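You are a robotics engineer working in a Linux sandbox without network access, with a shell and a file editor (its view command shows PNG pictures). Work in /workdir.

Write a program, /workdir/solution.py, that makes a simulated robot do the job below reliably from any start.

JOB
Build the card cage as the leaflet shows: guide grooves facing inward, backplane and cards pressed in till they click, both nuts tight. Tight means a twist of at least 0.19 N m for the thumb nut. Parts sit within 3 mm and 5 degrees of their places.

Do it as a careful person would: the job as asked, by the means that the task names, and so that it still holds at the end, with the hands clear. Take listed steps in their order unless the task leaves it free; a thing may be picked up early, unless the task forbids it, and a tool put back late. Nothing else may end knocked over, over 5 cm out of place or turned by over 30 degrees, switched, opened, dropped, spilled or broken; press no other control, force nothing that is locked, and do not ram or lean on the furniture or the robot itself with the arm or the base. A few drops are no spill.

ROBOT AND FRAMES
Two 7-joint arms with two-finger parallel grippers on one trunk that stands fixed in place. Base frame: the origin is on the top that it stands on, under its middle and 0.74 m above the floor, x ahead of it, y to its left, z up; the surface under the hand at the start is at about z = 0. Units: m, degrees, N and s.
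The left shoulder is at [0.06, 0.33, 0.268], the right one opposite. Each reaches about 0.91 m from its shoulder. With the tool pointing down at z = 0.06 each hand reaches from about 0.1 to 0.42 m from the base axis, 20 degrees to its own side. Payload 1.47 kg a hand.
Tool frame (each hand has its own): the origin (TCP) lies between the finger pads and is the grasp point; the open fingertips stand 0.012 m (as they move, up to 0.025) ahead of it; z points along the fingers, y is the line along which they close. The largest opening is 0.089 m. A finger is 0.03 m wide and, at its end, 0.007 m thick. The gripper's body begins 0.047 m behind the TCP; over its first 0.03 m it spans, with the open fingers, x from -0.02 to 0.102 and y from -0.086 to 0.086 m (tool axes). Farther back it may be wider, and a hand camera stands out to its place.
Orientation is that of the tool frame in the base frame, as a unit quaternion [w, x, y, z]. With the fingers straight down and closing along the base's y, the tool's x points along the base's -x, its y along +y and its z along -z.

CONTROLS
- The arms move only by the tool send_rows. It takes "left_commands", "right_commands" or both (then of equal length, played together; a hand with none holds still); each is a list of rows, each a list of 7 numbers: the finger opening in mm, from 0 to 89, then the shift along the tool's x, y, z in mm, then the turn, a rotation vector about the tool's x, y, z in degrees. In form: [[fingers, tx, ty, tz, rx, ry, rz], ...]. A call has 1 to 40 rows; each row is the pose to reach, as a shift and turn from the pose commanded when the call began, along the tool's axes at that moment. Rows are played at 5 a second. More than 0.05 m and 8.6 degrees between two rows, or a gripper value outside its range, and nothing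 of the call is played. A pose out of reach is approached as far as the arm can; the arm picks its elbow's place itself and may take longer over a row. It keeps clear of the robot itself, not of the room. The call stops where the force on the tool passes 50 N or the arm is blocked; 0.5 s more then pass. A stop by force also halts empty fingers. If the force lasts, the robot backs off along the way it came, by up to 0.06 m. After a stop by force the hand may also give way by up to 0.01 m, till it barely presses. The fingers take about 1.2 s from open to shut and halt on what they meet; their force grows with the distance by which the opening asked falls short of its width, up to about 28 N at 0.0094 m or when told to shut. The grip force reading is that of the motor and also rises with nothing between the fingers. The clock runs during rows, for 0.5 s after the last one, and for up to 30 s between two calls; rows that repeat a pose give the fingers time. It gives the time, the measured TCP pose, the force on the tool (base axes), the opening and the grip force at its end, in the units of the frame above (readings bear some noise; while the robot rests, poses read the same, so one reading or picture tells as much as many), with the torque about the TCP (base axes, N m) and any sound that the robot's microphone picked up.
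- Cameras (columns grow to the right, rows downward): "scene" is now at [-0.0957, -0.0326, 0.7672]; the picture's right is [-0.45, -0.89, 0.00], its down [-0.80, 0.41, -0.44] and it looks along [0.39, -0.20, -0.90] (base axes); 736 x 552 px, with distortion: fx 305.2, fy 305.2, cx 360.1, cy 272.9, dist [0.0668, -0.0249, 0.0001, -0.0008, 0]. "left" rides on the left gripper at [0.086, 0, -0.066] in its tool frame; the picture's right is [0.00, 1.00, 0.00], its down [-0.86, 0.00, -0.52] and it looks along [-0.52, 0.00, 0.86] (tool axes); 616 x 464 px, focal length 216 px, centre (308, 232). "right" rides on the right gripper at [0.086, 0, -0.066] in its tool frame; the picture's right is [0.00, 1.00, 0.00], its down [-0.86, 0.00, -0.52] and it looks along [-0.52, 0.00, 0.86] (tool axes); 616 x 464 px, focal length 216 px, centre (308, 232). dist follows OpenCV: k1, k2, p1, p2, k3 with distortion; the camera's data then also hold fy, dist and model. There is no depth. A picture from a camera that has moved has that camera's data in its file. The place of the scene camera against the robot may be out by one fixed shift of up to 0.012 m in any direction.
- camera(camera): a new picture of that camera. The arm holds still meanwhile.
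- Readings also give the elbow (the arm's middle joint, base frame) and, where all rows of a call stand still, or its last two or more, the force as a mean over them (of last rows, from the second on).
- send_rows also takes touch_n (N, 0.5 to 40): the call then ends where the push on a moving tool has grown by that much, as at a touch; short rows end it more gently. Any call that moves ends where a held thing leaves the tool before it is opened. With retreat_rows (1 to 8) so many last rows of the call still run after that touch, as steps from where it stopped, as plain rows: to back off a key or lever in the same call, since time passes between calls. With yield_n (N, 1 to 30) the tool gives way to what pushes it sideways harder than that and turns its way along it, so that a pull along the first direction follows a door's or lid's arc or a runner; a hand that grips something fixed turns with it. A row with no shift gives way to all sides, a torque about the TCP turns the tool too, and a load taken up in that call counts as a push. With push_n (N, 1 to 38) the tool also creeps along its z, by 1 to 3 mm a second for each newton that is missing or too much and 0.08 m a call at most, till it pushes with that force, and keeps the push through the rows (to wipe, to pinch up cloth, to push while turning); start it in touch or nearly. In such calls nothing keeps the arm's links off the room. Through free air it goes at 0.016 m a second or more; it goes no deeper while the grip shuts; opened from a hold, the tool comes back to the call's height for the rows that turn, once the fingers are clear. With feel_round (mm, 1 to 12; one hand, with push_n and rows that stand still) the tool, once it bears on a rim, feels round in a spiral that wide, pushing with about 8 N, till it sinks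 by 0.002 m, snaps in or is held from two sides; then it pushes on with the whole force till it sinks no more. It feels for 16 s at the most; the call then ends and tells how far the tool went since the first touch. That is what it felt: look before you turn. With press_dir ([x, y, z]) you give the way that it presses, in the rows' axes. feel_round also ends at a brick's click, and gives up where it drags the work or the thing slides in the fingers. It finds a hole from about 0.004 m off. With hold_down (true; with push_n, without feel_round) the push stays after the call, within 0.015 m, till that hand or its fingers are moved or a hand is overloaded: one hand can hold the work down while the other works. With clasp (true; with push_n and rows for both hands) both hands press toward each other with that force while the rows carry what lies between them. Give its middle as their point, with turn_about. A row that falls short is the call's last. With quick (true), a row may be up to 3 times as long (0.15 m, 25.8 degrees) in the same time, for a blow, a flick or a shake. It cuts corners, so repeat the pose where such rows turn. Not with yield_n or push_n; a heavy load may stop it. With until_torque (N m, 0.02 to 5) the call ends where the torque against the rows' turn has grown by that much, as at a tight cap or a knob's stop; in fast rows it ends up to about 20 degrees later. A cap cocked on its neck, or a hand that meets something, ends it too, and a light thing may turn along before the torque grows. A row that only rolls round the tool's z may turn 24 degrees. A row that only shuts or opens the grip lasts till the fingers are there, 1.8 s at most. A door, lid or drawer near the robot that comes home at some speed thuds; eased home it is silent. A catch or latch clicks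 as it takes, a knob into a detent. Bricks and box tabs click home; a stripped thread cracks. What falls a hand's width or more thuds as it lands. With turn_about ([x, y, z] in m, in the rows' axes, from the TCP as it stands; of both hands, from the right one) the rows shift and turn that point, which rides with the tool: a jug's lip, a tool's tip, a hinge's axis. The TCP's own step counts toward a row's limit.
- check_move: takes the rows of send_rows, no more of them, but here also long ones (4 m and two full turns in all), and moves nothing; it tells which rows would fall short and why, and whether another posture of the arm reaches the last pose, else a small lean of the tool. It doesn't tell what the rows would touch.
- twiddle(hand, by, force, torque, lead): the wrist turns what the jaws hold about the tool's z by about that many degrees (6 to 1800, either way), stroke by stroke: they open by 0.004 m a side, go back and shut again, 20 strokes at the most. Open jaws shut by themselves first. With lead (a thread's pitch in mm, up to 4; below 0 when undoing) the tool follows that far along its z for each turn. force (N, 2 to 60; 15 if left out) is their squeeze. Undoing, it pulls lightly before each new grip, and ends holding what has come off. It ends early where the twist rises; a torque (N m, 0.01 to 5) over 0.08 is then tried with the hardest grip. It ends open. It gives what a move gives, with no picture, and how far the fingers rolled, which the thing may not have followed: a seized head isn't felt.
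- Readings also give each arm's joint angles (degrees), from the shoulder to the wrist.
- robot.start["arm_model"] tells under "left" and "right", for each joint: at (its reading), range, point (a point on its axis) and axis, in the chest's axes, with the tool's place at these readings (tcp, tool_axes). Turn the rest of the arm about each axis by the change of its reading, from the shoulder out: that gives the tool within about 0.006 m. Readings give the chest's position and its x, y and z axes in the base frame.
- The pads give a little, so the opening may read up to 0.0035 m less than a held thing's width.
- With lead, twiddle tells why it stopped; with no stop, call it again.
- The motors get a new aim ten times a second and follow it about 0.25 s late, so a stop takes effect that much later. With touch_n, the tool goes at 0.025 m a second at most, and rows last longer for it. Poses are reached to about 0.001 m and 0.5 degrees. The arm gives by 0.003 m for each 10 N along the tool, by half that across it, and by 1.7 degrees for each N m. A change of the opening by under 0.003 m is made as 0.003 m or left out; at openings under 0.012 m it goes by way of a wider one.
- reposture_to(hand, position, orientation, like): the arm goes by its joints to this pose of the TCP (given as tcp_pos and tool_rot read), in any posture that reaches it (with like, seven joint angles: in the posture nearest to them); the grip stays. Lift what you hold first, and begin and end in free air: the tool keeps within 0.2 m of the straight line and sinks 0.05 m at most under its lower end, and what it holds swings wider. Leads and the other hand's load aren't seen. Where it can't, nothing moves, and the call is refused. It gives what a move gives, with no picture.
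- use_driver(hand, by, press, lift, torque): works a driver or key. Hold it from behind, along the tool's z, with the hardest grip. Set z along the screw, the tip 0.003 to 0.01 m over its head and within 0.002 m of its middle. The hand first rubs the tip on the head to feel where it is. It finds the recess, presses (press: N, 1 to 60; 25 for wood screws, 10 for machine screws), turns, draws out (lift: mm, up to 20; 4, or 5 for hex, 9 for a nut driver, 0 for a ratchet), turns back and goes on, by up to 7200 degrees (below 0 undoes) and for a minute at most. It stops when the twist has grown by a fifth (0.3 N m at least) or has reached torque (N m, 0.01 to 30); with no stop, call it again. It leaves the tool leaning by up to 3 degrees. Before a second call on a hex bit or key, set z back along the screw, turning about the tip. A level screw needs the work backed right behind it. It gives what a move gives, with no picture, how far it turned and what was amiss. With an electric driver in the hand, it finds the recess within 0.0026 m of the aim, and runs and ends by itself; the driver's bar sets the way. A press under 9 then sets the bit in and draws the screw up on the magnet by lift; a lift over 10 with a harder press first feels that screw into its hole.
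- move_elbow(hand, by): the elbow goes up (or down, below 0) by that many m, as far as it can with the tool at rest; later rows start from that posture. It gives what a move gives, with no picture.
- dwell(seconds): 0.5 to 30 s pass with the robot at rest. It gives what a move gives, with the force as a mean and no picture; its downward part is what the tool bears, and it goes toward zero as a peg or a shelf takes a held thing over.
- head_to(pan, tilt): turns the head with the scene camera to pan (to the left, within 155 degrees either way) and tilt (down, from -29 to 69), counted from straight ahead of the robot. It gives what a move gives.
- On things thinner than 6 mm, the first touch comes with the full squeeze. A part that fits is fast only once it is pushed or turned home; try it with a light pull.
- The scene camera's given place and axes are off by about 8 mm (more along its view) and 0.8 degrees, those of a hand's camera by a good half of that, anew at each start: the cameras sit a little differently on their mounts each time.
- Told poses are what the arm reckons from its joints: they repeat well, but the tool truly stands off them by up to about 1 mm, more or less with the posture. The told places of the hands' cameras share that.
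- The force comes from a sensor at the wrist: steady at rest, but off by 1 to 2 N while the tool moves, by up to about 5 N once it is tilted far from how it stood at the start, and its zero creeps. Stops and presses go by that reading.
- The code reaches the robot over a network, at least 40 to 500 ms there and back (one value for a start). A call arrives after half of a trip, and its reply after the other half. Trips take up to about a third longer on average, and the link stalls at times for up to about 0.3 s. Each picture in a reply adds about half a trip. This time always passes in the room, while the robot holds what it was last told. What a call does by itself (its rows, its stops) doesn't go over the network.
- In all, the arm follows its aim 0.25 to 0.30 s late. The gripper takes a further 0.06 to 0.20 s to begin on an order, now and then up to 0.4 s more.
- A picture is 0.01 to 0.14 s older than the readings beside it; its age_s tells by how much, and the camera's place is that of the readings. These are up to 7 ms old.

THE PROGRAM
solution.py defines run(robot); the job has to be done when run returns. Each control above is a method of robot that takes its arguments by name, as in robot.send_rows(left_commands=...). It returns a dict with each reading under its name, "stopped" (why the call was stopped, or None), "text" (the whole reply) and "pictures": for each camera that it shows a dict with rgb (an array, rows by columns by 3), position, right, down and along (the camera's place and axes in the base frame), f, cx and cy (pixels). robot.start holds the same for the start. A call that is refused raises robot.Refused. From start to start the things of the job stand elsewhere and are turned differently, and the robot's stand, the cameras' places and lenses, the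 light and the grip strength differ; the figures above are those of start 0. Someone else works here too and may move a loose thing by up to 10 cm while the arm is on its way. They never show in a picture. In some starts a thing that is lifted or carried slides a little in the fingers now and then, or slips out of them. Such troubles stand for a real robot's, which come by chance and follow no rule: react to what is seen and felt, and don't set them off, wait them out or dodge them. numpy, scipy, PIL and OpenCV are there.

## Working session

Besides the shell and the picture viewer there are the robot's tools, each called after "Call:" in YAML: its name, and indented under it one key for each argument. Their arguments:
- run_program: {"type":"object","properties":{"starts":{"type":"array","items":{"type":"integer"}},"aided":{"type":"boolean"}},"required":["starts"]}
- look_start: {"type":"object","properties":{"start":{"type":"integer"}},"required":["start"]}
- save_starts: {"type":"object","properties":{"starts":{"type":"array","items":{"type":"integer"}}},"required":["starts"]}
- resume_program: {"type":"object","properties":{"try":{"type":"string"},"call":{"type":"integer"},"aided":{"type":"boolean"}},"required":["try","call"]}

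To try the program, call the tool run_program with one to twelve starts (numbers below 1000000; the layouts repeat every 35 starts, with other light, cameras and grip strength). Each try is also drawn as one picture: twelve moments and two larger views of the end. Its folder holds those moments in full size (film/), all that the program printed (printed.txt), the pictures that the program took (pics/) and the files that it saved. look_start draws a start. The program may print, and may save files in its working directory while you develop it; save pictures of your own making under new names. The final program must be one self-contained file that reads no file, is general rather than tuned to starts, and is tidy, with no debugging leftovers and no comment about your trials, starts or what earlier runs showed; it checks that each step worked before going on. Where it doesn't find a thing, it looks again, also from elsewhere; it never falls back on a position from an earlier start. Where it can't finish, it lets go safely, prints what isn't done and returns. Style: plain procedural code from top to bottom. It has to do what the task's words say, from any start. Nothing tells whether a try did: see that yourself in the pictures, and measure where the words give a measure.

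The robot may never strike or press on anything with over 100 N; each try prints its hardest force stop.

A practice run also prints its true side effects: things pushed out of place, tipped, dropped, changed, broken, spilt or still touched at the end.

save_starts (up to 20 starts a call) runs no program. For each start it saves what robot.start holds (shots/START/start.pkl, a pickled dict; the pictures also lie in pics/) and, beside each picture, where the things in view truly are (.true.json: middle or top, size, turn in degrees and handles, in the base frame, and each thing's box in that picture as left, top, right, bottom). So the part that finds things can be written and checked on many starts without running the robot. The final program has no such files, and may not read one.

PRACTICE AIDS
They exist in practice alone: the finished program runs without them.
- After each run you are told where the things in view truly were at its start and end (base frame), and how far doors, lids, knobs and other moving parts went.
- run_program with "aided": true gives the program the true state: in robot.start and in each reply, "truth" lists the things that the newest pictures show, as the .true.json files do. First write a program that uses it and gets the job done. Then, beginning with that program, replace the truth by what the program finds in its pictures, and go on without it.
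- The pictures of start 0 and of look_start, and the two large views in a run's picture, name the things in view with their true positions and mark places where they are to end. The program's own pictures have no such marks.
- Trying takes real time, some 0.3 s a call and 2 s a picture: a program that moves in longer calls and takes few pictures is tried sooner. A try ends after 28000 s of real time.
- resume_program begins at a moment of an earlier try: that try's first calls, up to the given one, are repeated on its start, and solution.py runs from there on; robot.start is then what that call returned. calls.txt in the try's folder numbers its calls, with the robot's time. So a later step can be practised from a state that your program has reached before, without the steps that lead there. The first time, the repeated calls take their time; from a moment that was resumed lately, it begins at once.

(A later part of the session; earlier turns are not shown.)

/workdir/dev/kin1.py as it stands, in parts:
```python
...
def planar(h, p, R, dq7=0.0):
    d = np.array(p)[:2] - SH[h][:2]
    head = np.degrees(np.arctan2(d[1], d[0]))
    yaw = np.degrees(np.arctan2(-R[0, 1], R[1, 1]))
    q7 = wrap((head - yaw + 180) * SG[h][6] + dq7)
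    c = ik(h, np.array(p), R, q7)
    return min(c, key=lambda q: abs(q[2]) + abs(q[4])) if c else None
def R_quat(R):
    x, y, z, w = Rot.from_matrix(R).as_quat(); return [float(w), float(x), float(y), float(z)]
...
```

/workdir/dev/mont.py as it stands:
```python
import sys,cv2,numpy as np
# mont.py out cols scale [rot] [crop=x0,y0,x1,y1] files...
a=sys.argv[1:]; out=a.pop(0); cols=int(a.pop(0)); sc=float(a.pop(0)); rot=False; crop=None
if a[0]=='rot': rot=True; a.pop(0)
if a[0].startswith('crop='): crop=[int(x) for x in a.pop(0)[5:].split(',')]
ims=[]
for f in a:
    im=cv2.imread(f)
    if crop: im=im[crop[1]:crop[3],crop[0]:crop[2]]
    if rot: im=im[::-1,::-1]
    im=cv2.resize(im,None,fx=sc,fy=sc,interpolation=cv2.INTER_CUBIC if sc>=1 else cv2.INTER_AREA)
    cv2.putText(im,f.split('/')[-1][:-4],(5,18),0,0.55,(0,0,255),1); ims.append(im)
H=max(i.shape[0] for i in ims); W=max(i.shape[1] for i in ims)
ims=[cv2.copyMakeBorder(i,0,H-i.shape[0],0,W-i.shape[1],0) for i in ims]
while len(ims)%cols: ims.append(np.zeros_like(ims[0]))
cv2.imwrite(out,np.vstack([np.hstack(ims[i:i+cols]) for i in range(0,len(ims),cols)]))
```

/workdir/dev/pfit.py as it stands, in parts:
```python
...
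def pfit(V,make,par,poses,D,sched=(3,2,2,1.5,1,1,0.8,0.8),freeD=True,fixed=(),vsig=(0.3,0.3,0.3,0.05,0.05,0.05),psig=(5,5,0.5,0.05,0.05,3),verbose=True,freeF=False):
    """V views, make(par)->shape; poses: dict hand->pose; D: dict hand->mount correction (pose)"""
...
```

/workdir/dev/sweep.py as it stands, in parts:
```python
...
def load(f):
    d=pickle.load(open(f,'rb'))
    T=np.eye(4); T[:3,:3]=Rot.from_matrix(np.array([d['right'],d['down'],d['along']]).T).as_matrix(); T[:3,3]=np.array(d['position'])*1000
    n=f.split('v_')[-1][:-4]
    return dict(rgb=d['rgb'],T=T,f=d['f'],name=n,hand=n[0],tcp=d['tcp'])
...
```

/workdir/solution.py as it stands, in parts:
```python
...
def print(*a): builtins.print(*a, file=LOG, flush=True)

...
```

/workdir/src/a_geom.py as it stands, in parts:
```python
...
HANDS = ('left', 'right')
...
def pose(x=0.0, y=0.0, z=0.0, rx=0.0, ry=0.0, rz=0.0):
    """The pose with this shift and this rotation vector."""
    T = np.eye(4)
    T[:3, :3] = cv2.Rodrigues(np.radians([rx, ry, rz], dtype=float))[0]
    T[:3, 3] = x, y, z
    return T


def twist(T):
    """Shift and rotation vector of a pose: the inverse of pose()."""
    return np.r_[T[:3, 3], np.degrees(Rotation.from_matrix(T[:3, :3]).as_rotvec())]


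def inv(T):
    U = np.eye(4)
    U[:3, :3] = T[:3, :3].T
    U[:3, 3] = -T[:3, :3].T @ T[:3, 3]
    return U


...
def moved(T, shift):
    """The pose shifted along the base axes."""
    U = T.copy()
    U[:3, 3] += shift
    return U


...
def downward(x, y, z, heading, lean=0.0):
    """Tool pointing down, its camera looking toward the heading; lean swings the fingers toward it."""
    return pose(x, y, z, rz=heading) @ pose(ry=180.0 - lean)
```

View /workdir/pics/b.png

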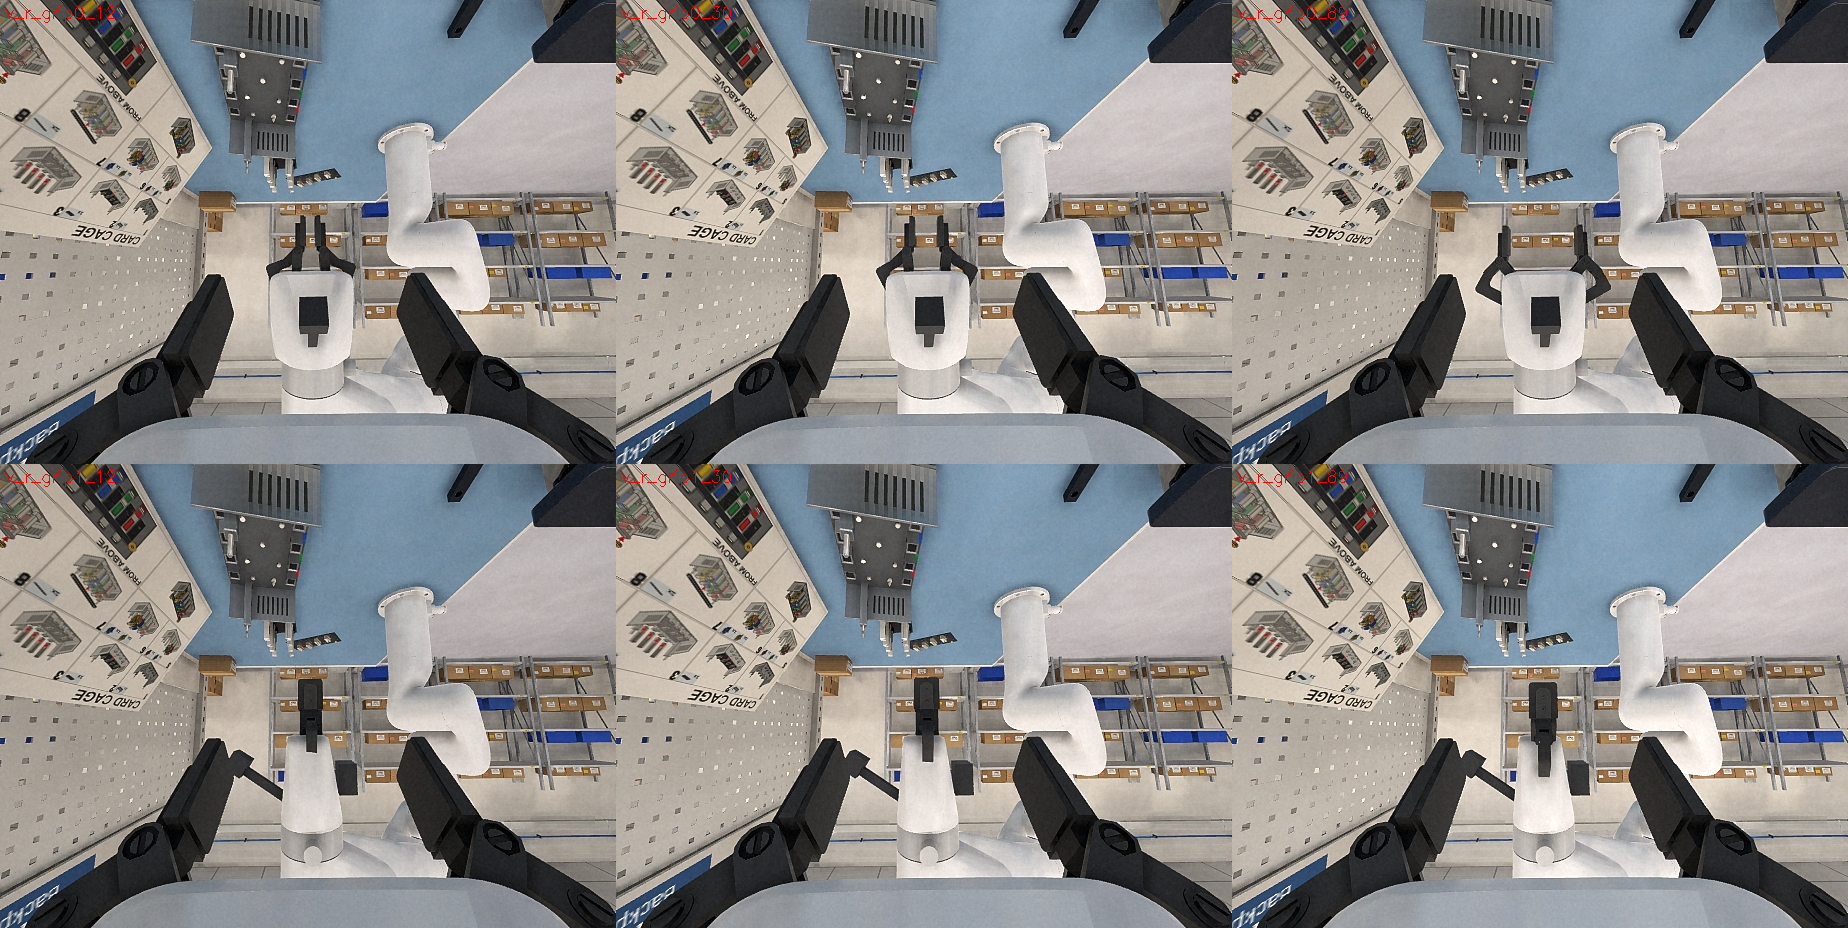

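```bash
cd /workdir; (cd dev; python3 - <<'E'
import pickle
from fit_cage import *
D=pickle.load(open('/workdir/dev/D9.pkl','rb'))
poses={h:pose(374,145,0,rz=-101)@pose(1.1,-0.8,0,rz=0.25) for h in 'lr'}
pfit(V,make,par,poses,D,fixed=("mw","my","vz0"),psig=(5,5,1,0.05,0.05,3),freeD=False)
E
)
cat > dev/lib1.py <<'E'
import builtins, pickle, re
LOG = open('log.txt', 'w')
def log(*a): builtins.print(*a, file=LOG, flush=True)
np.set_printoptions(precision=2, suppress=True, linewidth=170)
MOUNT = np.array([[0, -0.85585, -0.51723, 86.45], [1, 0, 0, 0], [0, -0.51723, 0.85585, -66.1], [0, 0, 0, 1]])
MOUNT[:3, :3] = Rotation.from_matrix(MOUNT[:3, :3]).as_matrix()
W = {}
def told(h):
    r = W['last']; q = r[h + '_tool_rot']; T = np.eye(4)
    T[:3, :3] = Rotation.from_quat(np.roll(q, -1)).as_matrix(); T[:3, 3] = np.array(r[h + '_tcp_pos']) * 1000 + W['off'][h]
    return T
def begin(robot):
    W.update(robot=robot, last=robot.start, off={h: np.zeros(3) for h in HANDS}, gap={h: min(89, robot.start[h + '_finger_gap'] * 1000) for h in HANDS}, n=0)
    W['aim'] = {h: told(h) for h in HANDS}
def extra(r):
    return ' | '.join(l for l in r['text'].split('\n') if not re.match(r'(time_s|left_|right_|chest|head pan)', l))
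def report(h, name):
    r = W['last']; T = told(h)
    log(f"{name}: t={r['time_s']} p={T[:3,3]} d={twist(inv(W['aim'][h]) @ T)} F={r[h+'_wrist_force']} M={r[h+'_moment']} gap={r[h+'_finger_gap']*1000:.1f} gf={r[h+'_grip_force']} stop={r['stopped']} :: {extra(r)}")
def move(h, *targets, gap=None, step=40.0, turn=8.0, name='move', **kw):
    gap = W['gap'][h] if gap is None else gap
    W['gap'][h] = gap
    path = [W['aim'][h]]
    for T in targets or [W['aim'][h]]:
        A = path[-1]; d = twist(inv(A) @ T)
        n = int(max(1, np.ceil(np.linalg.norm(d[:3]) / step), np.ceil(np.linalg.norm(d[3:]) / turn)))
        path += [A @ pose(*d * k / n) for k in range(1, n + 1)]
    for k in range(1, len(path), 40):
        part = path[k:k + 40]
        r = W['last'] = W['robot'].send_rows(**{h + '_commands': [[float(gap), *map(float, twist(inv(W['aim'][h]) @ T))] for T in part]}, **kw)
        W['aim'][h] = part[-1]
        if name: report(h, name)
        if r['stopped'] or 'push_n' in kw:
            W['aim'][h] = told(h)
            break
    return r
def fly(h, T):
    q = planar(h, T[:3, 3] / 1000, T[:3, :3])
    W['last'] = W['robot'].reposture_to(hand=h, position=list((T[:3, 3] - W['off'][h]) / 1000), orientation=R_quat(T[:3, :3]), like=[float(x) for x in q])
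    W['aim'][h] = T; report(h, f'fly q7={q[6]:.0f}')
def look(h, name, sync=True):
    pic = W['robot'].camera(camera=h)['pictures'][h]
    d = dict(pic); d['tcp'] = None
    if h != 'scene':
        T = np.eye(4); T[:3, :3] = Rotation.from_matrix(np.array([pic['right'], pic['down'], pic['along']]).T).as_matrix(); T[:3, 3] = np.array(pic['position']) * 1000
        if sync:
            W['off'][h] = W['off'][h] + (T @ inv(MOUNT))[:3, 3] - told(h)[:3, 3]
            log('  sync', name, twist(inv(W['aim'][h]) @ T @ inv(MOUNT)), 'off', W['off'][h])
            W['aim'][h] = T @ inv(MOUNT)
    pickle.dump(d, open(f'v_{h[0]}_{name}.pkl', 'wb')); cv2.imwrite(f'v_{h[0]}_{name}.png', pic['rgb'][:, :, ::-1])
def up(T, z):
    U = T.copy(); U[2, 3] = z; return U
def q7(h, T):
    q = planar(h, T[:3, 3] / 1000, T[:3, :3]); return 999 if q is None else abs(q[6])
def best(h, A, B, grips):
    return min(grips, key=lambda G: max(q7(h, A @ G), q7(h, B @ G)))
def carry_to(h, T, top):
    move(h, up(W['aim'][h], top), name='lift'); fly(h, up(T, top))
def feel(h, T, z0, z1, step, limit, name):
    for z in np.arange(z0, z1 - 1e-6, -step):
        r = move(h, up(T, z), up(T, z), name=f'{name} z={z:.1f}')
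        if r[h + '_wrist_force'][2] > limit or r['stopped']: break
E
cat > dev/ex4.py <<'E'
def run(robot):
    begin(robot)
    fly('right', downward(200, -600, 300, 120))
    h = 'left'
    C = pose(373.0, 144.1, 0, rz=-100.75)
    B = pose(278.36, 569.17, 0, rz=-154.14)
    G = best(h, B, C, [downward(-20, -6, 25 + 3.5, a) for a in (90, -90)])
    carry_to(h, B @ G, 200)
    move(h, moved(B @ G, (0, 0, 30)), gap=28); look(h, 'bp_hover')
    move(h, moved(B @ G, (0, 0, 30)))
    move(h, B @ G, step=10, touch_n=6, name='down'); look(h, 'bp_down', False)
    move(h, gap=0, name='shut'); look(h, 'bp_shut', False)
    move(h, moved(B @ G, (0, 0, 30)), step=15, name='lift'); look(h, 'bp_held')
    T = C @ pose(z=11) @ G
    carry_to(h, T, 200); look(h, 'bp_over')
    move(h, moved(T, (0, 0, 20))); look(h, 'bp_low')
    move(h, moved(T, (0, 0, 20)))
    feel(h, T, T[2, 3] + 14, T[2, 3] - 12, 1.5, 32, 'bp')
    look(h, 'bp_in', False)
    move(h, T, name='ease'); move(h, gap=28, name='open'); move(h, moved(T, (0, 0, 60))); look(h, 'bp_done')
    H = pose(374.04, 394.24, 0, rz=-90)
    for k, (x, s) in enumerate([(x, s) for s in (1, -1) for x in (-60, -20, 20, 60)]):
        A = H @ pose(x, 26 * s, 4, rz=90 + 90 * s); P = C @ pose(x, 52 * s, 6.4, rz=90 + 90 * s)
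        G = best(h, A, P, [downward(0, 0, 88 + 5, a) for a in (90, -90)])
        carry_to(h, A @ G, 220)
        move(h, moved(A @ G, (0, 0, 30)), gap=26); look(h, f'g{k}_hover')
        move(h, moved(A @ G, (0, 0, 30)))
        move(h, A @ G, step=10, touch_n=6, name='down')
        move(h, gap=0, name='shut')
        if k == 0: look(h, f'g{k}_shut', False)
        move(h, moved(A @ G, (0, 0, 6)), step=3, name='pull')
        move(h, moved(A @ G, (0, 0, 30)), step=10, name='pull'); look(h, f'g{k}_held')
        T = P @ G
        carry_to(h, T, 220)
        move(h, moved(T, (0, 0, 28))); look(h, f'g{k}_low')
        move(h, moved(T, (0, 0, 28)))
        if k == 0: feel(h, T, T[2, 3] + 22, T[2, 3] - 8, 2, 15, 'guide')
        else: move(h, moved(T, (0, 0, -8)), step=4, touch_n=8, name='insert')
        move(h, gap=26, name='open'); move(h, up(T, 160)); look(h, f'g{k}_done')
    move(h, up(T, 250)); fly(h, downward(200, 600, 300, -120))
    look('scene', 'end')
E
cat > mk.sh <<'E'
#!/bin/bash
# mk.sh exN : experiment program
cat src/a_geom.py > solution.py; echo "from scipy.spatial.transform import Rotation as Rot" >> solution.py; sed -n '1,/^def repost/p' dev/kin1.py | head -n -1 >> solution.py; cat dev/lib1.py dev/$1.py >> solution.py; python3 -m py_compile solution.py
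E
chmod +x mk.sh; ./mk.sh ex4
```

```text
median |r| 0.129 dF 0.0
dz=10.94(0.11) dr=3.90(0.02) d1x=39.99(0.05) d1y=28.03(0.05) d2x=84.05(0.09) d2y=19.99(0.06) sx1=20.02(0.03) sx2=60.05(0.05) sy=52.05(0.04) sz=26.96(0.09) sw=20.03(0.04) sd=17.93(0.04) hw=14.94(0.06) hd=12.95(0.06) hz=25.23(0.10) floor=6.41(0.13) wx=112.00(0.08) wo=114.91(0.09) wy=67.60(0.05) wz=82.94(0.11) v0=-50.00(0.04) vp=10.00(0.01) vw=3.97(0.02) vz1=68.09(0.11) px=103.95(0.09) py=30.00(0.05) pw=13.89(0.10) pd=13.96(0.08) pz=100.51(0.12) tx=104.29(0.09) ty=30.06(0.07) tr=2.91(0.04) tz=126.58(0.15)
l pose [ 372.82  143.84    0.71   -0.08    0.07 -100.56] D [-0.62  0.37 -8.    0.48  0.24  0.1 ]
r pose [ 374.09  144.45    0.04   -0.     -0.01 -100.19] D [-4.39 -0.29  1.52 -0.16  0.3   0.24]
view err std [0.1  0.13 0.14 0.01 0.01 0.01]
```

```bash
cd /workdir; sed -i 's/pose(373.0, 144.1, 0, rz=-100.75)/pose(372.82, 143.84, 0, rz=-100.56)/' dev/ex4.py; ./mk.sh ex4
```

```text
(no output)
```

Call:
run_program:
  starts: [9]
  aided: true

```text
start 9: the program ran to its end; ended at 285 s after 209 calls; force stops 0; side effects: none; picture: runs/007_start9/film.png
truly, at the start (base frame, m): cage chassis middle [0.374, 0.145, 0.064], turned -101.0 degrees; card guide middle [0.349, 0.455, 0.048], turned 90.0 degrees; card guide middle [0.349, 0.415, 0.048], turned 90.0 degrees; card guide middle [0.349, 0.375, 0.048], turned 90.0 degrees; card guide middle [0.349, 0.335, 0.048], turned 90.0 degrees; card guide middle [0.401, 0.455, 0.048], turned -90.0 degrees; card guide middle [0.401, 0.415, 0.048], turned -90.0 degrees; card guide middle [0.401, 0.375, 0.048], turned -90.0 degrees; card guide middle [0.401, 0.335, 0.048], turned -90.0 degrees; hold-down bar middle [0.111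, -0.035, 0.006], turned -88.0 degrees; backplane middle [0.279, 0.57, 0.008], turned -154.0 degrees; red card middle [0.345, -0.122, 0.053], turned -90.0 degrees; green card middle [0.345, -0.034, 0.053], turned -90.0 degrees; blue card middle [0.345, -0.166, 0.053], turned -90.0 degrees; yellow card middle [0.345, -0.078, 0.053], turned -90.0 degrees; thumb nut middle [0.307, -0.319, 0.007], turned 68.0 degrees
truly, at the end (base frame, m): cage chassis middle [0.374, 0.145, 0.064], turned -101.0 degrees; card guide middle [0.334, 0.213, 0.053], turned 79.0 degrees; card guide middle [0.327, 0.174, 0.053], turned 80.0 degrees; card guide middle [0.319, 0.134, 0.053], turned 80.0 degrees; card guide middle [0.312, 0.095, 0.053], turned 80.0 degrees; card guide middle [0.436, 0.194, 0.053], turned -101.0 degrees; card guide middle [0.429, 0.155, 0.053], turned -101.0 degrees; card guide middle [0.421, 0.116, 0.053], turned -101.0 degrees; card guide middle [0.414, 0.076, 0.053], turned -101.0 degrees; hold-down bar middle [0.111, -0.035, 0.006], turned -88.0 degrees; backplane middle [0.374, 0.145, 0.022], turned -101.0 degrees; red card middle [0.345, -0.122, 0.053], turned -90.0 degrees; green card middle [0.345, -0.034, 0.053], turned -90.0 degrees; blue card middle [0.345, -0.166, 0.053], turned -90.0 degrees; yellow card middle [0.345, -0.078, 0.053], turned -90.0 degrees; thumb nut middle [0.307, -0.319, 0.007], turned 68.0 degrees
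```

```bash
cd /workdir; cut -c1-260 runs/007_start9/log.txt | head -75
```

```text
fly q7=-3: t=3.7 p=[ 199.9 -599.9  299.8] d=[-0.14  0.04  0.2   0.1  -0.06  0.1 ] F=[0.3, -0.1, 0.1] M=[0.02, 0.05, 0.0] gap=88.8 gf=0.0 stop=None :: 
lift: t=5.1 p=[381.  261.9 200. ] d=[ 0.6   0.4   0.   -0.11  0.11  0.  ] F=[0.3, 0.0, -0.2] M=[0.01, 0.04, 0.0] gap=88.8 gf=0.0 stop=None :: left joints allow a turn about the tool's z of: [60.0, -360.0]
fly q7=-111: t=8.6 p=[293.8 583.4 200.1] d=[-0.07 -0.1  -0.1   0.1  -0.06 -0.29] F=[0.2, -0.1, 0.2] M=[0.04, 0.01, 0.0] gap=88.8 gf=0.0 stop=None :: 
move: t=10.2 p=[293.8 583.2  58.3] d=[ 0.11 -0.01  0.2  -0.04  0.16 -0.13] F=[0.2, 0.2, 0.1] M=[-0.02, 0.01, 0.01] gap=28.0 gf=0.1 stop=None :: left joints allow a turn about the tool's z of: [60.0, -290.0]
  sync bp_hover [ 0.26  1.47  1.12  0.03  0.15 -0.2 ] off [-1.27 -0.78 -0.92]
move: t=11.8 p=[294.13 583.72  58.68] d=[-0.22 -0.53 -0.18  0.23 -0.28  0.28] F=[0.1, 0.0, -0.1] M=[0.0, 0.02, -0.01] gap=28.0 gf=0.1 stop=None :: left joints allow a turn about the tool's z of: [60.0, -290.0]
down: t=13.8 p=[293.33 583.22  28.58] d=[-0.12  0.4  -0.08  0.23 -0.28  0.28] F=[0.4, -0.1, 0.4] M=[0.0, 0.05, 0.01] gap=28.0 gf=0.0 stop=None :: left joints allow a turn about the tool's z of: [60.0, -280.0]
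shut: t=15.9 p=[293.33 583.22  28.78] d=[-0.12  0.4  -0.28  0.23 -0.28  0.28] F=[0.3, 0.0, 0.2] M=[-0.04, 0.16, 0.02] gap=12.5 gf=27.8 stop=None :: left joints allow a turn about the tool's z of: [60.0, -280.0]
lift: t=17.6 p=[293.83 583.12  58.38] d=[ 0.19 -0.    0.12  0.23 -0.28  0.28] F=[0.3, -0.3, -0.7] M=[0.06, 0.04, 0.0] gap=12.5 gf=28.1 stop=None :: left joints allow a turn about the tool's z of: [60.0, -290.0]
  sync bp_held [-0.1  -0.51 -0.12  0.18 -0.35  0.25] off [-0.95 -0.29 -0.68]
lift: t=19.9 p=[293.65 584.11 200.12] d=[-0.67  0.23 -0.12 -0.14  0.19  0.13] F=[0.3, 0.1, -0.3] M=[0.0, 0.03, 0.0] gap=12.0 gf=28.0 stop=None :: left joints allow a turn about the tool's z of: [70.0, -340.0]
fly q7=17: t=23.5 p=[370.65 164.81 199.72] d=[ 0.03 -0.21  0.28 -0.14 -0.22  0.11] F=[0.0, 0.0, -0.8] M=[0.03, 0.02, 0.0] gap=12.0 gf=28.4 stop=None :: 
  sync bp_over [ 0.43 -0.32  0.2  -0.05 -0.33  0.12] off [-0.54 -0.27 -0.6 ]
move: t=25.6 p=[371.26 164.33  60.3 ] d=[ 0.72  0.14 -0.8  -0.21  0.25 -0.23] F=[0.3, -0.1, -0.5] M=[0.03, 0.05, -0.01] gap=12.0 gf=28.4 stop=None :: left joints allow a turn about the tool's z of: [190.0, -160.0]
  sync bp_low [ 0.39  0.84 -0.53 -0.2   0.12 -0.33] off [-0.99 -0.9  -0.87]
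move: t=27.1 p=[370.21 164.7   58.93] d=[-0.39 -0.03  0.57  0.33 -0.15  0.11] F=[0.0, 0.0, -0.4] M=[0.02, 0.01, 0.0] gap=12.0 gf=28.0 stop=None :: left joints allow a turn about the tool's z of: [190.0, -160.0]
bp z=53.5: t=28.4 p=[370.71 164.7   52.93] d=[ 0.11 -0.12  0.57  0.34 -0.03  0.22] F=[0.2, 0.3, -0.7] M=[-0.03, 0.03, 0.0] gap=12.0 gf=28.1 stop=None :: left joints allow a turn about the tool's z of: [190.0, -150.0]
bp z=52.0: t=29.6 p=[370.41 164.8   51.43] d=[-0.21 -0.16  0.57  0.33 -0.15  0.22] F=[0.2, 0.0, -0.8] M=[0.02, 0.04, 0.0] gap=12.0 gf=28.1 stop=None :: left joints allow a turn about the tool's z of: [190.0, -150.0]
bp z=50.5: t=30.9 p=[370.71 164.8   49.43] d=[ 0.09 -0.22  1.07  0.33 -0.15  0.22] F=[0.2, -0.2, -0.7] M=[0.05, 0.03, 0.01] gap=12.0 gf=27.8 stop=None :: left joints allow a turn about the tool's z of: [190.0, -150.0]
bp z=49.0: t=32.1 p=[370.51 164.7   48.43] d=[-0.09 -0.08  0.57  0.33 -0.15  0.22] F=[0.1, -0.1, -0.7] M=[0.04, 0.03, 0.01] gap=12.0 gf=27.8 stop=None :: left joints allow a turn about the tool's z of: [190.0, -150.0]
bp z=47.5: t=33.4 p=[370.61 164.5   47.23] d=[ 0.04  0.09  0.27  0.33 -0.15  0.22] F=[0.1, 0.0, -0.6] M=[0.02, 0.02, 0.0] gap=12.0 gf=27.9 stop=None :: left joints allow a turn about the tool's z of: [190.0, -150.0]
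bp z=46.0: t=34.6 p=[370.41 164.6   45.73] d=[-0.17  0.03  0.27  0.33 -0.15  0.22] F=[-0.4, -0.3, -0.6] M=[0.02, 0.03, 0.0] gap=12.0 gf=28.4 stop=None :: left joints allow a turn about the tool's z of: [190.0, -150.0]
bp z=44.5: t=36.0 p=[370.31 164.3   44.43] d=[-0.21  0.35  0.07  0.34 -0.03  0.22] F=[-0.5, -0.1, 1.3] M=[0.03, 0.2, -0.02] gap=12.0 gf=28.3 stop=None :: left joints allow a turn about the tool's z of: [190.0, -150.0]
bp z=43.0: t=37.2 p=[370.41 164.1   44.03] d=[-0.08  0.52 -1.03  0.21 -0.25  0.22] F=[-0.6, 0.5, 4.1] M=[-0.06, 0.33, 0.0] gap=12.0 gf=27.3 stop=None :: left joints allow a turn about the tool's z of: [190.0, -150.0]
bp z=41.5: t=38.5 p=[370.41 164.    43.93] d=[-0.06  0.62 -2.43  0.21 -0.25  0.22] F=[-2.1, 1.3, 8.0] M=[-0.01, 0.36, 0.01] gap=12.0 gf=27.8 stop=None :: left joints allow a turn about the tool's z of: [190.0, -150.0]
bp z=40.0: t=39.7 p=[370.41 164.    43.93] d=[-0.06  0.62 -3.93  0.21 -0.25  0.22] F=[-2.6, 0.4, 10.1] M=[-0.05, 0.41, 0.05] gap=12.0 gf=27.7 stop=None :: left joints allow a turn about the tool's z of: [190.0, -150.0]
bp z=38.5: t=41.0 p=[370.81 164.    43.83] d=[ 0.33  0.55 -5.33  0.33 -0.15  0.11] F=[-5.3, 3.1, 16.3] M=[0.0, 0.4, 0.04] gap=12.0 gf=28.0 stop=None :: left joints allow a turn about the tool's z of: [190.0, -150.0]
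bp z=37.0: t=42.2 p=[370.81 164.1   43.63] d=[ 0.31  0.45 -6.63  0.23 -0.02  0.11] F=[-6.4, 2.1, 17.7] M=[-0.05, 0.34, 0.08] gap=12.0 gf=28.0 stop=None :: left joints allow a turn about the tool's z of: [190.0, -150.0]
bp z=35.5: t=43.5 p=[370.31 164.3   43.13] d=[-0.21  0.35 -7.63  0.33 -0.15  0.11] F=[-9.9, 3.7, 22.2] M=[0.06, 0.39, 0.04] gap=12.0 gf=28.3 stop=None :: left joints allow a turn about the tool's z of: [190.0, -150.0] | heard: snap
bp z=34.0: t=44.8 p=[370.21 164.3   43.13] d=[-0.31  0.36 -9.13  0.33 -0.15  0.11] F=[-11.4, 4.2, 25.1] M=[0.09, 0.36, 0.07] gap=12.0 gf=28.3 stop=None :: left joints allow a turn about the tool's z of: [190.0, -150.0]
bp z=32.5: t=46.0 p=[370.21 164.3   43.03] d=[ -0.31   0.36 -10.53   0.46  -0.04   0.11] F=[-13.5, 5.4, 30.4] M=[0.12, 0.38, 0.06] gap=12.0 gf=28.0 stop=None :: left joints allow a turn about the tool's z of: [190.0, -150.0]
bp z=31.0: t=47.3 p=[370.21 164.3   43.03] d=[ -0.31   0.36 -12.03   0.46  -0.04   0.11] F=[-14.4, 6.0, 32.9] M=[0.12, 0.41, 0.06] gap=12.0 gf=27.6 stop=None :: left joints allow a turn about the tool's z of: [190.0, -150.0]
ease: t=48.8 p=[370.21 164.3   43.03] d=[-0.31  0.36 -3.53  0.46 -0.04  0.11] F=[-6.0, 1.2, 11.9] M=[0.12, 0.26, 0.06] gap=12.0 gf=27.9 stop=None :: left joints allow a turn about the tool's z of: [190.0, -150.0]
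open: t=50.6 p=[370.21 164.3   43.03] d=[-0.31  0.36 -3.53  0.46 -0.04  0.11] F=[0.2, -0.2, -0.2] M=[0.03, 0.04, -0.01] gap=27.6 gf=0.1 stop=None :: left joints allow a turn about the tool's z of: [190.0, -150.0]
move: t=51.9 p=[369.81 164.9   98.83] d=[-0.82 -0.15  0.67  0.36  0.2   0.11] F=[0.1, 0.0, 0.1] M=[0.02, 0.03, 0.01] gap=27.6 gf=0.1 stop=None :: left joints allow a turn about the tool's z of: [200.0, -160.0]
  sync bp_done [-0.46 -0.41  0.12  0.39  0.08  0.08] off [-0.59 -0.72 -0.32]
lift: t=54.1 p=[370.51 165.08 220.78] d=[ 0.3  -0.06 -0.78 -0.02  0.12  0.03] F=[-0.1, 0.1, -0.2] M=[-0.01, -0.01, -0.01] gap=27.6 gf=0.0 stop=None :: left joints allow a turn about the tool's z of: [250.0, -200.0]
fly q7=-20: t=56.8 p=[400.21 453.38 220.08] d=[ 0.17  0.86 -0.08  0.   -0.23  0.34] F=[0.2, 0.0, -0.1] M=[0.0, 0.05, 0.0] gap=27.6 gf=0.1 stop=None :: 
move: t=59.1 p=[399.81 454.28 126.78] d=[-0.23 -0.04  0.22  0.   -0.23  0.34] F=[0.0, 0.0, 0.2] M=[0.01, 0.01, 0.01] gap=27.6 gf=0.0 stop=None :: left joints allow a turn about the tool's z of: [160.0, -200.0]
  sync g0_hover [-0.27 -0.36  0.3   0.05 -0.33  0.23] off [-0.63 -0.4  -0.4 ]
move: t=60.6 p=[399.97 454.6  127.7 ] d=[-0.07 -0.36 -0.7   0.23  0.23 -0.34] F=[0.2, -0.2, 0.2] M=[0.02, 0.04, 0.0] gap=27.6 gf=0.1 stop=None :: left joints allow a turn about the tool's z of: [160.0, -200.0]
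down: t=62.6 p=[400.27 453.6   97.5 ] d=[ 0.23  0.64 -0.5   0.23  0.23 -0.23] F=[0.2, 0.0, 0.1] M=[-0.01, 0.05, 0.0] gap=27.6 gf=0.0 stop=None :: left joints allow a turn about the tool's z of: [160.0, -200.0]
shut: t=64.3 p=[400.17 453.6   97.6 ] d=[ 0.13  0.64 -0.6   0.11  0.23 -0.34] F=[0.3, 0.1, 0.2] M=[-0.04, 0.07, 0.0] gap=14.0 gf=27.8 stop=None :: left joints allow a turn about the tool's z of: [160.0, -200.0]
pull: t=66.0 p=[400.67 454.   102.9 ] d=[ 0.63  0.24  0.1   0.23  0.23 -0.34] F=[0.0, 0.3, -0.2] M=[-0.04, 0.01, 0.0] gap=14.0 gf=27.2 stop=None :: left joints allow a turn about the tool's z of: [160.0, -200.0]
pull: t=67.5 p=[400.47 453.9  127.1 ] d=[ 0.43  0.34 -0.1   0.23  0.23 -0.34] F=[0.0, -0.1, -0.4] M=[0.02, 0.01, 0.01] gap=14.0 gf=27.9 stop=None :: left joints allow a turn about the tool's z of: [160.0, -200.0]
  sync g0_held [ 0.58  0.58  0.02  0.18  0.14 -0.3 ] off [-0.48 -0.64 -0.52]
lift: t=69.4 p=[399.92 453.76 220.58] d=[-0.7  -0.11 -0.59 -0.07  0.09  0.07] F=[0.3, -0.2, -0.1] M=[0.03, 0.06, 0.02] gap=14.0 gf=27.7 stop=None :: left joints allow a turn about the tool's z of: [210.0, -250.0]
fly q7=9: t=72.0 p=[434.62 194.06 220.18] d=[-0.45 -0.69 -0.18  0.02  0.23 -0.12] F=[0.0, 0.3, 0.0] M=[-0.04, 0.01, 0.01] gap=14.0 gf=27.6 stop=None :: 
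move: t=74.2 p=[435.12 193.06 126.98] d=[ 0.22  0.2   0.42  0.02  0.23 -0.12] F=[0.1, 0.0, -0.2] M=[0.0, 0.02, 0.01] gap=14.0 gf=28.0 stop=None :: left joints allow a turn about the tool's z of: [180.0, -160.0]
  sync g0_low [-0.18 -0.12  0.31  0.05  0.07 -0.1 ] off [-0.82 -0.26 -0.41]
move: t=75.7 p=[434.78 193.64 128.09] d=[-0.21 -0.32 -0.69  0.02  0.23 -0.12] F=[0.0, -0.2, -0.3] M=[0.03, 0.02, 0.01] gap=14.0 gf=28.3 stop=None :: left joints allow a turn about the tool's z of: [180.0, -160.0]
guide z=121.4: t=77.0 p=[434.98 193.54 121.69] d=[ 0.   -0.25 -0.29  0.02  0.23 -0.12] F=[0.0, 0.0, 0.0] M=[0.0, 0.01, 0.01] gap=14.0 gf=27.5 stop=None :: left joints allow a turn about the tool's z of: [180.0, -160.0]
guide z=119.4: t=78.3 p=[434.98 193.44 119.69] d=[ 0.02 -0.16 -0.29  0.02  0.23 -0.12] F=[0.3, -0.1, -0.3] M=[-0.02, 0.07, 0.02] gap=14.0 gf=27.8 stop=None :: left joints allow a turn about the tool's z of: [180.0, -160.0]
guide z=117.4: t=79.5 p=[435.08 193.64 118.39] d=[ 0.08 -0.37 -0.99  0.02  0.23 -0.12] F=[0.4, 0.0, -0.2] M=[-0.02, 0.07, 0.01] gap=14.0 gf=28.6 stop=None :: left joints allow a turn about the tool's z of: [180.0, -160.0]
guide z=115.4: t=80.8 p=[434.88 193.44 116.19] d=[-0.08 -0.14 -0.79  0.02  0.23 -0.12] F=[0.3, 0.2, -0.1] M=[-0.05, 0.06, 0.02] gap=14.0 gf=27.8 stop=None :: left joints allow a turn about the tool's z of: [180.0, -160.0]
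guide z=113.4: t=82.0 p=[435.08 193.54 113.99] d=[ 0.1  -0.27 -0.59  0.02  0.23 -0.12] F=[0.2, 0.1, -0.1] M=[-0.02, 0.04, 0.01] gap=14.0 gf=28.1 stop=None :: left joints allow a turn about the tool's z of: [180.0, -160.0]
guide z=111.4: t=83.3 p=[435.38 193.34 111.99] d=[ 0.43 -0.13 -0.59  0.02  0.23 -0.12] F=[0.2, 0.1, -0.3] M=[-0.02, 0.05, 0.02] gap=14.0 gf=28.2 stop=None :: left joints allow a turn about the tool's z of: [180.0, -160.0]
guide z=109.4: t=84.5 p=[434.98 193.54 109.89] d=[ 0.   -0.25 -0.49  0.02  0.23 -0.12] F=[0.6, 0.1, -0.3] M=[-0.01, 0.1, 0.01] gap=14.0 gf=27.3 stop=None :: left joints allow a turn about the tool's z of: [180.0, -160.0]
guide z=107.4: t=85.8 p=[434.98 193.54 107.79] d=[ 0.   -0.25 -0.39  0.02  0.23 -0.12] F=[0.3, 0.0, 0.0] M=[0.0, 0.05, 0.01] gap=14.0 gf=27.8 stop=None :: left joints allow a turn about the tool's z of: [180.0, -160.0]
guide z=105.4: t=87.0 p=[434.98 193.54 105.39] d=[ 0.   -0.25  0.01  0.02  0.23 -0.12] F=[0.2, -0.1, 0.2] M=[0.02, 0.03, 0.01] gap=14.0 gf=27.8 stop=None :: left joints allow a turn about the tool's z of: [180.0, -160.0]
guide z=103.4: t=88.2 p=[434.98 193.54 104.39] d=[ 0.   -0.25 -0.99  0.02  0.23 -0.12] F=[0.1, 0.2, 0.0] M=[-0.03, 0.02, 0.0] gap=14.0 gf=27.9 stop=None :: left joints allow a turn about the tool's z of: [180.0, -160.0]
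guide z=101.4: t=89.5 p=[435.48 193.34 102.59] d=[ 0.53 -0.15 -1.19  0.02  0.23 -0.12] F=[0.1, 0.3, 0.9] M=[-0.04, 0.04, 0.01] gap=14.0 gf=28.1 stop=None :: left joints allow a turn about the tool's z of: [180.0, -160.0]
guide z=99.4: t=90.7 p=[435.58 193.34 102.69] d=[ 0.63 -0.17 -3.29  0.01  0.11 -0.12] F=[-1.4, 0.7, 4.6] M=[0.0, 0.11, 0.02] gap=14.0 gf=27.4 stop=None :: left joints allow a turn about the tool's z of: [180.0, -160.0]
guide z=97.4: t=92.0 p=[435.78 193.34 102.69] d=[ 0.82 -0.2  -5.29  0.    0.   -0.12] F=[-3.3, 1.5, 9.2] M=[0.0, 0.23, 0.04] gap=14.0 gf=27.4 stop=None :: left joints allow a turn about the tool's z of: [180.0, -160.0]
guide z=95.4: t=93.2 p=[435.68 193.24 102.69] d=[ 0.74 -0.09 -7.29  0.11 -0.01 -0.12] F=[-4.0, 2.5, 12.9] M=[0.08, 0.25, 0.03] gap=14.0 gf=28.1 stop=None :: left joints allow a turn about the tool's z of: [180.0, -160.0]
guide z=93.4: t=94.5 p=[436.28 193.04 102.69] d=[ 1.37 -0.   -9.29  0.11 -0.01 -0.12] F=[-6.4, 3.6, 19.1] M=[0.13, 0.36, 0.0] gap=14.0 gf=27.5 stop=None :: left joints allow a turn about the tool's z of: [180.0, -160.0]
open: t=96.2 p=[435.98 193.24 102.49] d=[ 1.04 -0.14 -9.09  0.12  0.1  -0.01] F=[0.1, 0.3, -0.1] M=[-0.03, 0.03, 0.01] gap=26.5 gf=0.0 stop=None :: left joints allow a turn about the tool's z of: [180.0, -160.0]
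move: t=97.4 p=[434.68 193.74 160.29] d=[-0.33 -0.4  -0.29  0.14  0.22 -0.01] F=[0.3, 0.1, -0.3] M=[-0.01, 0.03, 0.01] gap=26.5 gf=0.0 stop=None :: left joints allow a turn about the tool's z of: [190.0, -170.0]
  sync g0_done [-0.1   0.26 -0.49  0.06  0.08 -0.1 ] off [-0.71 -0.94 -0.21]
lift: t=99.1 p=[434.99 192.76 220.79] d=[ 0.25  0.26 -0.79 -0.03  0.27  0.09] F=[0.2, 0.3, -0.1] M=[-0.04, 0.03, 0.0] gap=26.5 gf=0.0 stop=None :: left joints allow a turn about the tool's z of: [190.0, -170.0]
fly q7=-14: t=101.6 p=[400.49 413.36 220.29] d=[ 0.45  0.88 -0.29  0.    0.11 -0.  ] F=[0.2, 0.0, -0.1] M=[0.01, 0.03, 0.01] gap=26.5 gf=0.0 stop=None :: 
move: t=103.8 p=[400.39 414.56 127.09] d=[ 0.35 -0.32 -0.09  0.    0.11 -0.  ] F=[0.1, 0.1, 0.0] M=[-0.02, 0.01, 0.01] gap=26.5 gf=0.1 stop=None :: left joints allow a turn about the tool's z of: [170.0, -230.0]
  sync g1_hover [ 0.08 -0.71  0.07 -0.03 -0.02 -0.01] off [-0.98 -0.55 -0.37]
move: t=105.4 p=[400.32 413.65 127.03] d=[ 0.28  0.59 -0.03  0.    0.11 -0.  ] F=[0.3, 0.2, 0.1] M=[-0.03, 0.04, 0.01] gap=26.5 gf=0.0 stop=None :: left joints allow a turn about the tool's z of: [170.0, -230.0]
down: t=107.4 p=[399.72 413.55  97.03] d=[-0.32  0.69 -0.03  0.    0.11 -0.  ] F=[0.1, 0.0, 0.1] M=[0.0, 0.03, 0.01] gap=26.5 gf=0.1 stop=None :: left joints allow a turn about the tool's z of: [170.0, -190.0]
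```

```bash
cd /workdir; grep -E "^(insert|shut|open)" runs/007_start9/log.txt | sed 's/left joints.*\]//' | cut -c1-220 | tail -22; R=runs/007_start9; python3 dev/mont.py pics/a.png 3 1 $R/v_l_bp_hover.png $R/v_l_bp_held.png $R/v_l_bp_over.png $R/v_l_bp_low.png $R/v_l_bp_in.png $R/v_l_bp_done.png;  python3 dev/mont.py pics/b.png 3 1 $R/v_l_g0_hover.png $R/v_l_g0_held.png $R/v_l_g0_low.png $R/v_l_g3_low.png $R/v_l_g6_low.png $R/v_l_g7_done.png
```

```text
open: t=96.2 p=[435.98 193.24 102.49] d=[ 1.04 -0.14 -9.09  0.12  0.1  -0.01] F=[0.1, 0.3, -0.1] M=[-0.03, 0.03, 0.01] gap=26.5 gf=0.0 stop=None :: 
shut: t=109.1 p=[399.52 413.45  96.93] d=[-0.52  0.79  0.07 -0.11  0.11 -0.  ] F=[0.0, 0.0, 0.2] M=[-0.03, -0.01, 0.01] gap=14.0 gf=27.9 stop=None :: 
insert: t=121.7 p=[428.15 153.67 119.32] d=[  0.59   0.2  -27.92   0.11  -0.01  -0.01] F=[0.1, 0.2, -0.3] M=[-0.04, 0.03, 0.0] gap=14.0 gf=27.5 stop=stopped in row 5 (left hand): the force on the tool changed by as much 
open: t=123.2 p=[428.15 153.67 119.22] d=[0.  0.  0.1 0.  0.  0. ] F=[0.3, 0.2, -0.3] M=[-0.03, 0.05, 0.0] gap=26.5 gf=0.1 stop=None :: 
shut: t=135.9 p=[400.17 373.77  97.31] d=[ 0.13  0.47 -0.31 -0.11  0.   -0.34] F=[0.4, 0.0, 0.1] M=[-0.01, 0.05, 0.01] gap=14.0 gf=27.8 stop=None :: 
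insert: t=148.1 p=[420.42 114.9  102.2 ] d=[  0.1   -0.28 -10.8    0.1   -0.12  -0.01] F=[0.4, 0.0, 0.9] M=[0.0, 0.07, 0.01] gap=14.0 gf=28.3 stop=stopped in row 9 (left hand): the force on the tool changed by as much as
open: t=149.5 p=[420.32 114.9  102.1 ] d=[-0.1   0.02  0.1  -0.1   0.12  0.  ] F=[0.4, 0.0, 0.0] M=[-0.01, 0.07, 0.01] gap=26.5 gf=0.1 stop=None :: 
shut: t=160.8 p=[399.8  334.    97.47] d=[-0.24  0.24 -0.47 -0.11  0.11 -0.11] F=[0.4, 0.0, 0.3] M=[-0.02, 0.05, 0.01] gap=14.0 gf=28.4 stop=None :: 
insert: t=174.3 p=[413.04  75.64 102.22] d=[  0.04  -0.33 -10.82  -0.34   0.03   0.11] F=[0.2, -0.1, 0.7] M=[0.02, 0.06, 0.01] gap=14.0 gf=27.7 stop=stopped in row 9 (left hand): the force on the tool changed by as much 
open: t=175.7 p=[413.04  75.64 102.12] d=[-0.  -0.   0.1  0.   0.   0. ] F=[0.6, -0.1, -0.1] M=[0.02, 0.1, 0.01] gap=26.5 gf=0.1 stop=None :: 
shut: t=187.5 p=[348.06 454.1   97.38] d=[ 0.02  0.14 -0.38 -0.11  0.11  0.  ] F=[0.3, 0.3, 0.2] M=[-0.06, 0.05, 0.01] gap=14.0 gf=28.2 stop=None :: 
insert: t=199.6 p=[332.5  212.5  102.04] d=[ -0.22  -0.11 -10.64  -0.22   0.14   0.35] F=[0.0, 0.5, 1.3] M=[-0.02, 0.07, 0.01] gap=14.0 gf=28.0 stop=stopped in row 9 (left hand): the force on the tool changed by as much 
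open: t=200.8 p=[332.6  212.5  101.94] d=[ 0.1  -0.02  0.1   0.    0.   -0.12] F=[0.4, 0.2, 0.4] M=[-0.04, 0.07, 0.0] gap=26.5 gf=0.0 stop=None :: 
shut: t=212.2 p=[348.52 414.08  97.  ] d=[ 0.48  0.16  0.   -0.46  0.    0.  ] F=[0.2, -0.3, 0.4] M=[0.03, 0.04, 0.01] gap=14.0 gf=27.8 stop=None :: 
insert: t=224.5 p=[325.72 172.7  101.69] d=[  0.41   0.26 -10.29   0.01   0.11  -0.12] F=[0.5, 0.1, 0.7] M=[-0.03, 0.1, -0.01] gap=14.0 gf=28.1 stop=stopped in row 10 (left hand): the force on the tool changed by as much
open: t=226.0 p=[325.72 172.8  101.69] d=[-0.02 -0.1  -0.    0.    0.    0.  ] F=[0.6, -0.1, 0.3] M=[0.01, 0.09, 0.0] gap=26.5 gf=0.0 stop=None :: 
shut: t=237.6 p=[348.57 374.35  96.74] d=[ 0.53 -0.11  0.26 -0.11 -0.34  0.11] F=[0.4, -0.1, 0.1] M=[0.03, 0.06, 0.0] gap=14.0 gf=27.5 stop=None :: 
insert: t=251.3 p=[318.36 133.65 101.85] d=[  0.33   0.   -10.45  -0.     0.    -0.23] F=[0.3, 0.0, 0.8] M=[0.0, 0.06, 0.0] gap=14.0 gf=27.9 stop=stopped in row 9 (left hand): the force on the tool changed by as much as 
open: t=252.8 p=[318.26 133.65 101.75] d=[-0.1   0.02  0.1   0.    0.    0.  ] F=[0.5, -0.1, 0.6] M=[0.02, 0.08, -0.01] gap=26.5 gf=0.1 stop=None :: 
shut: t=264.1 p=[348.09 333.82  96.71] d=[ 0.05  0.42  0.29  0.   -0.11  0.34] F=[0.6, -0.2, 0.4] M=[0.02, 0.1, 0.0] gap=14.0 gf=27.6 stop=None :: 
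insert: t=276.5 p=[311.12  94.17 101.93] d=[  0.45   0.13 -10.53  -0.12  -0.1   -0.01] F=[0.6, -0.1, 0.7] M=[-0.01, 0.07, 0.0] gap=14.0 gf=28.5 stop=stopped in row 10 (left hand): the force on the tool changed by as much
open: t=277.9 p=[310.92  94.37 101.83] d=[-0.23 -0.16  0.1   0.01  0.11  0.11] F=[0.4, 0.1, 0.2] M=[-0.02, 0.08, 0.0] gap=26.5 gf=0.0 stop=None :: 
```

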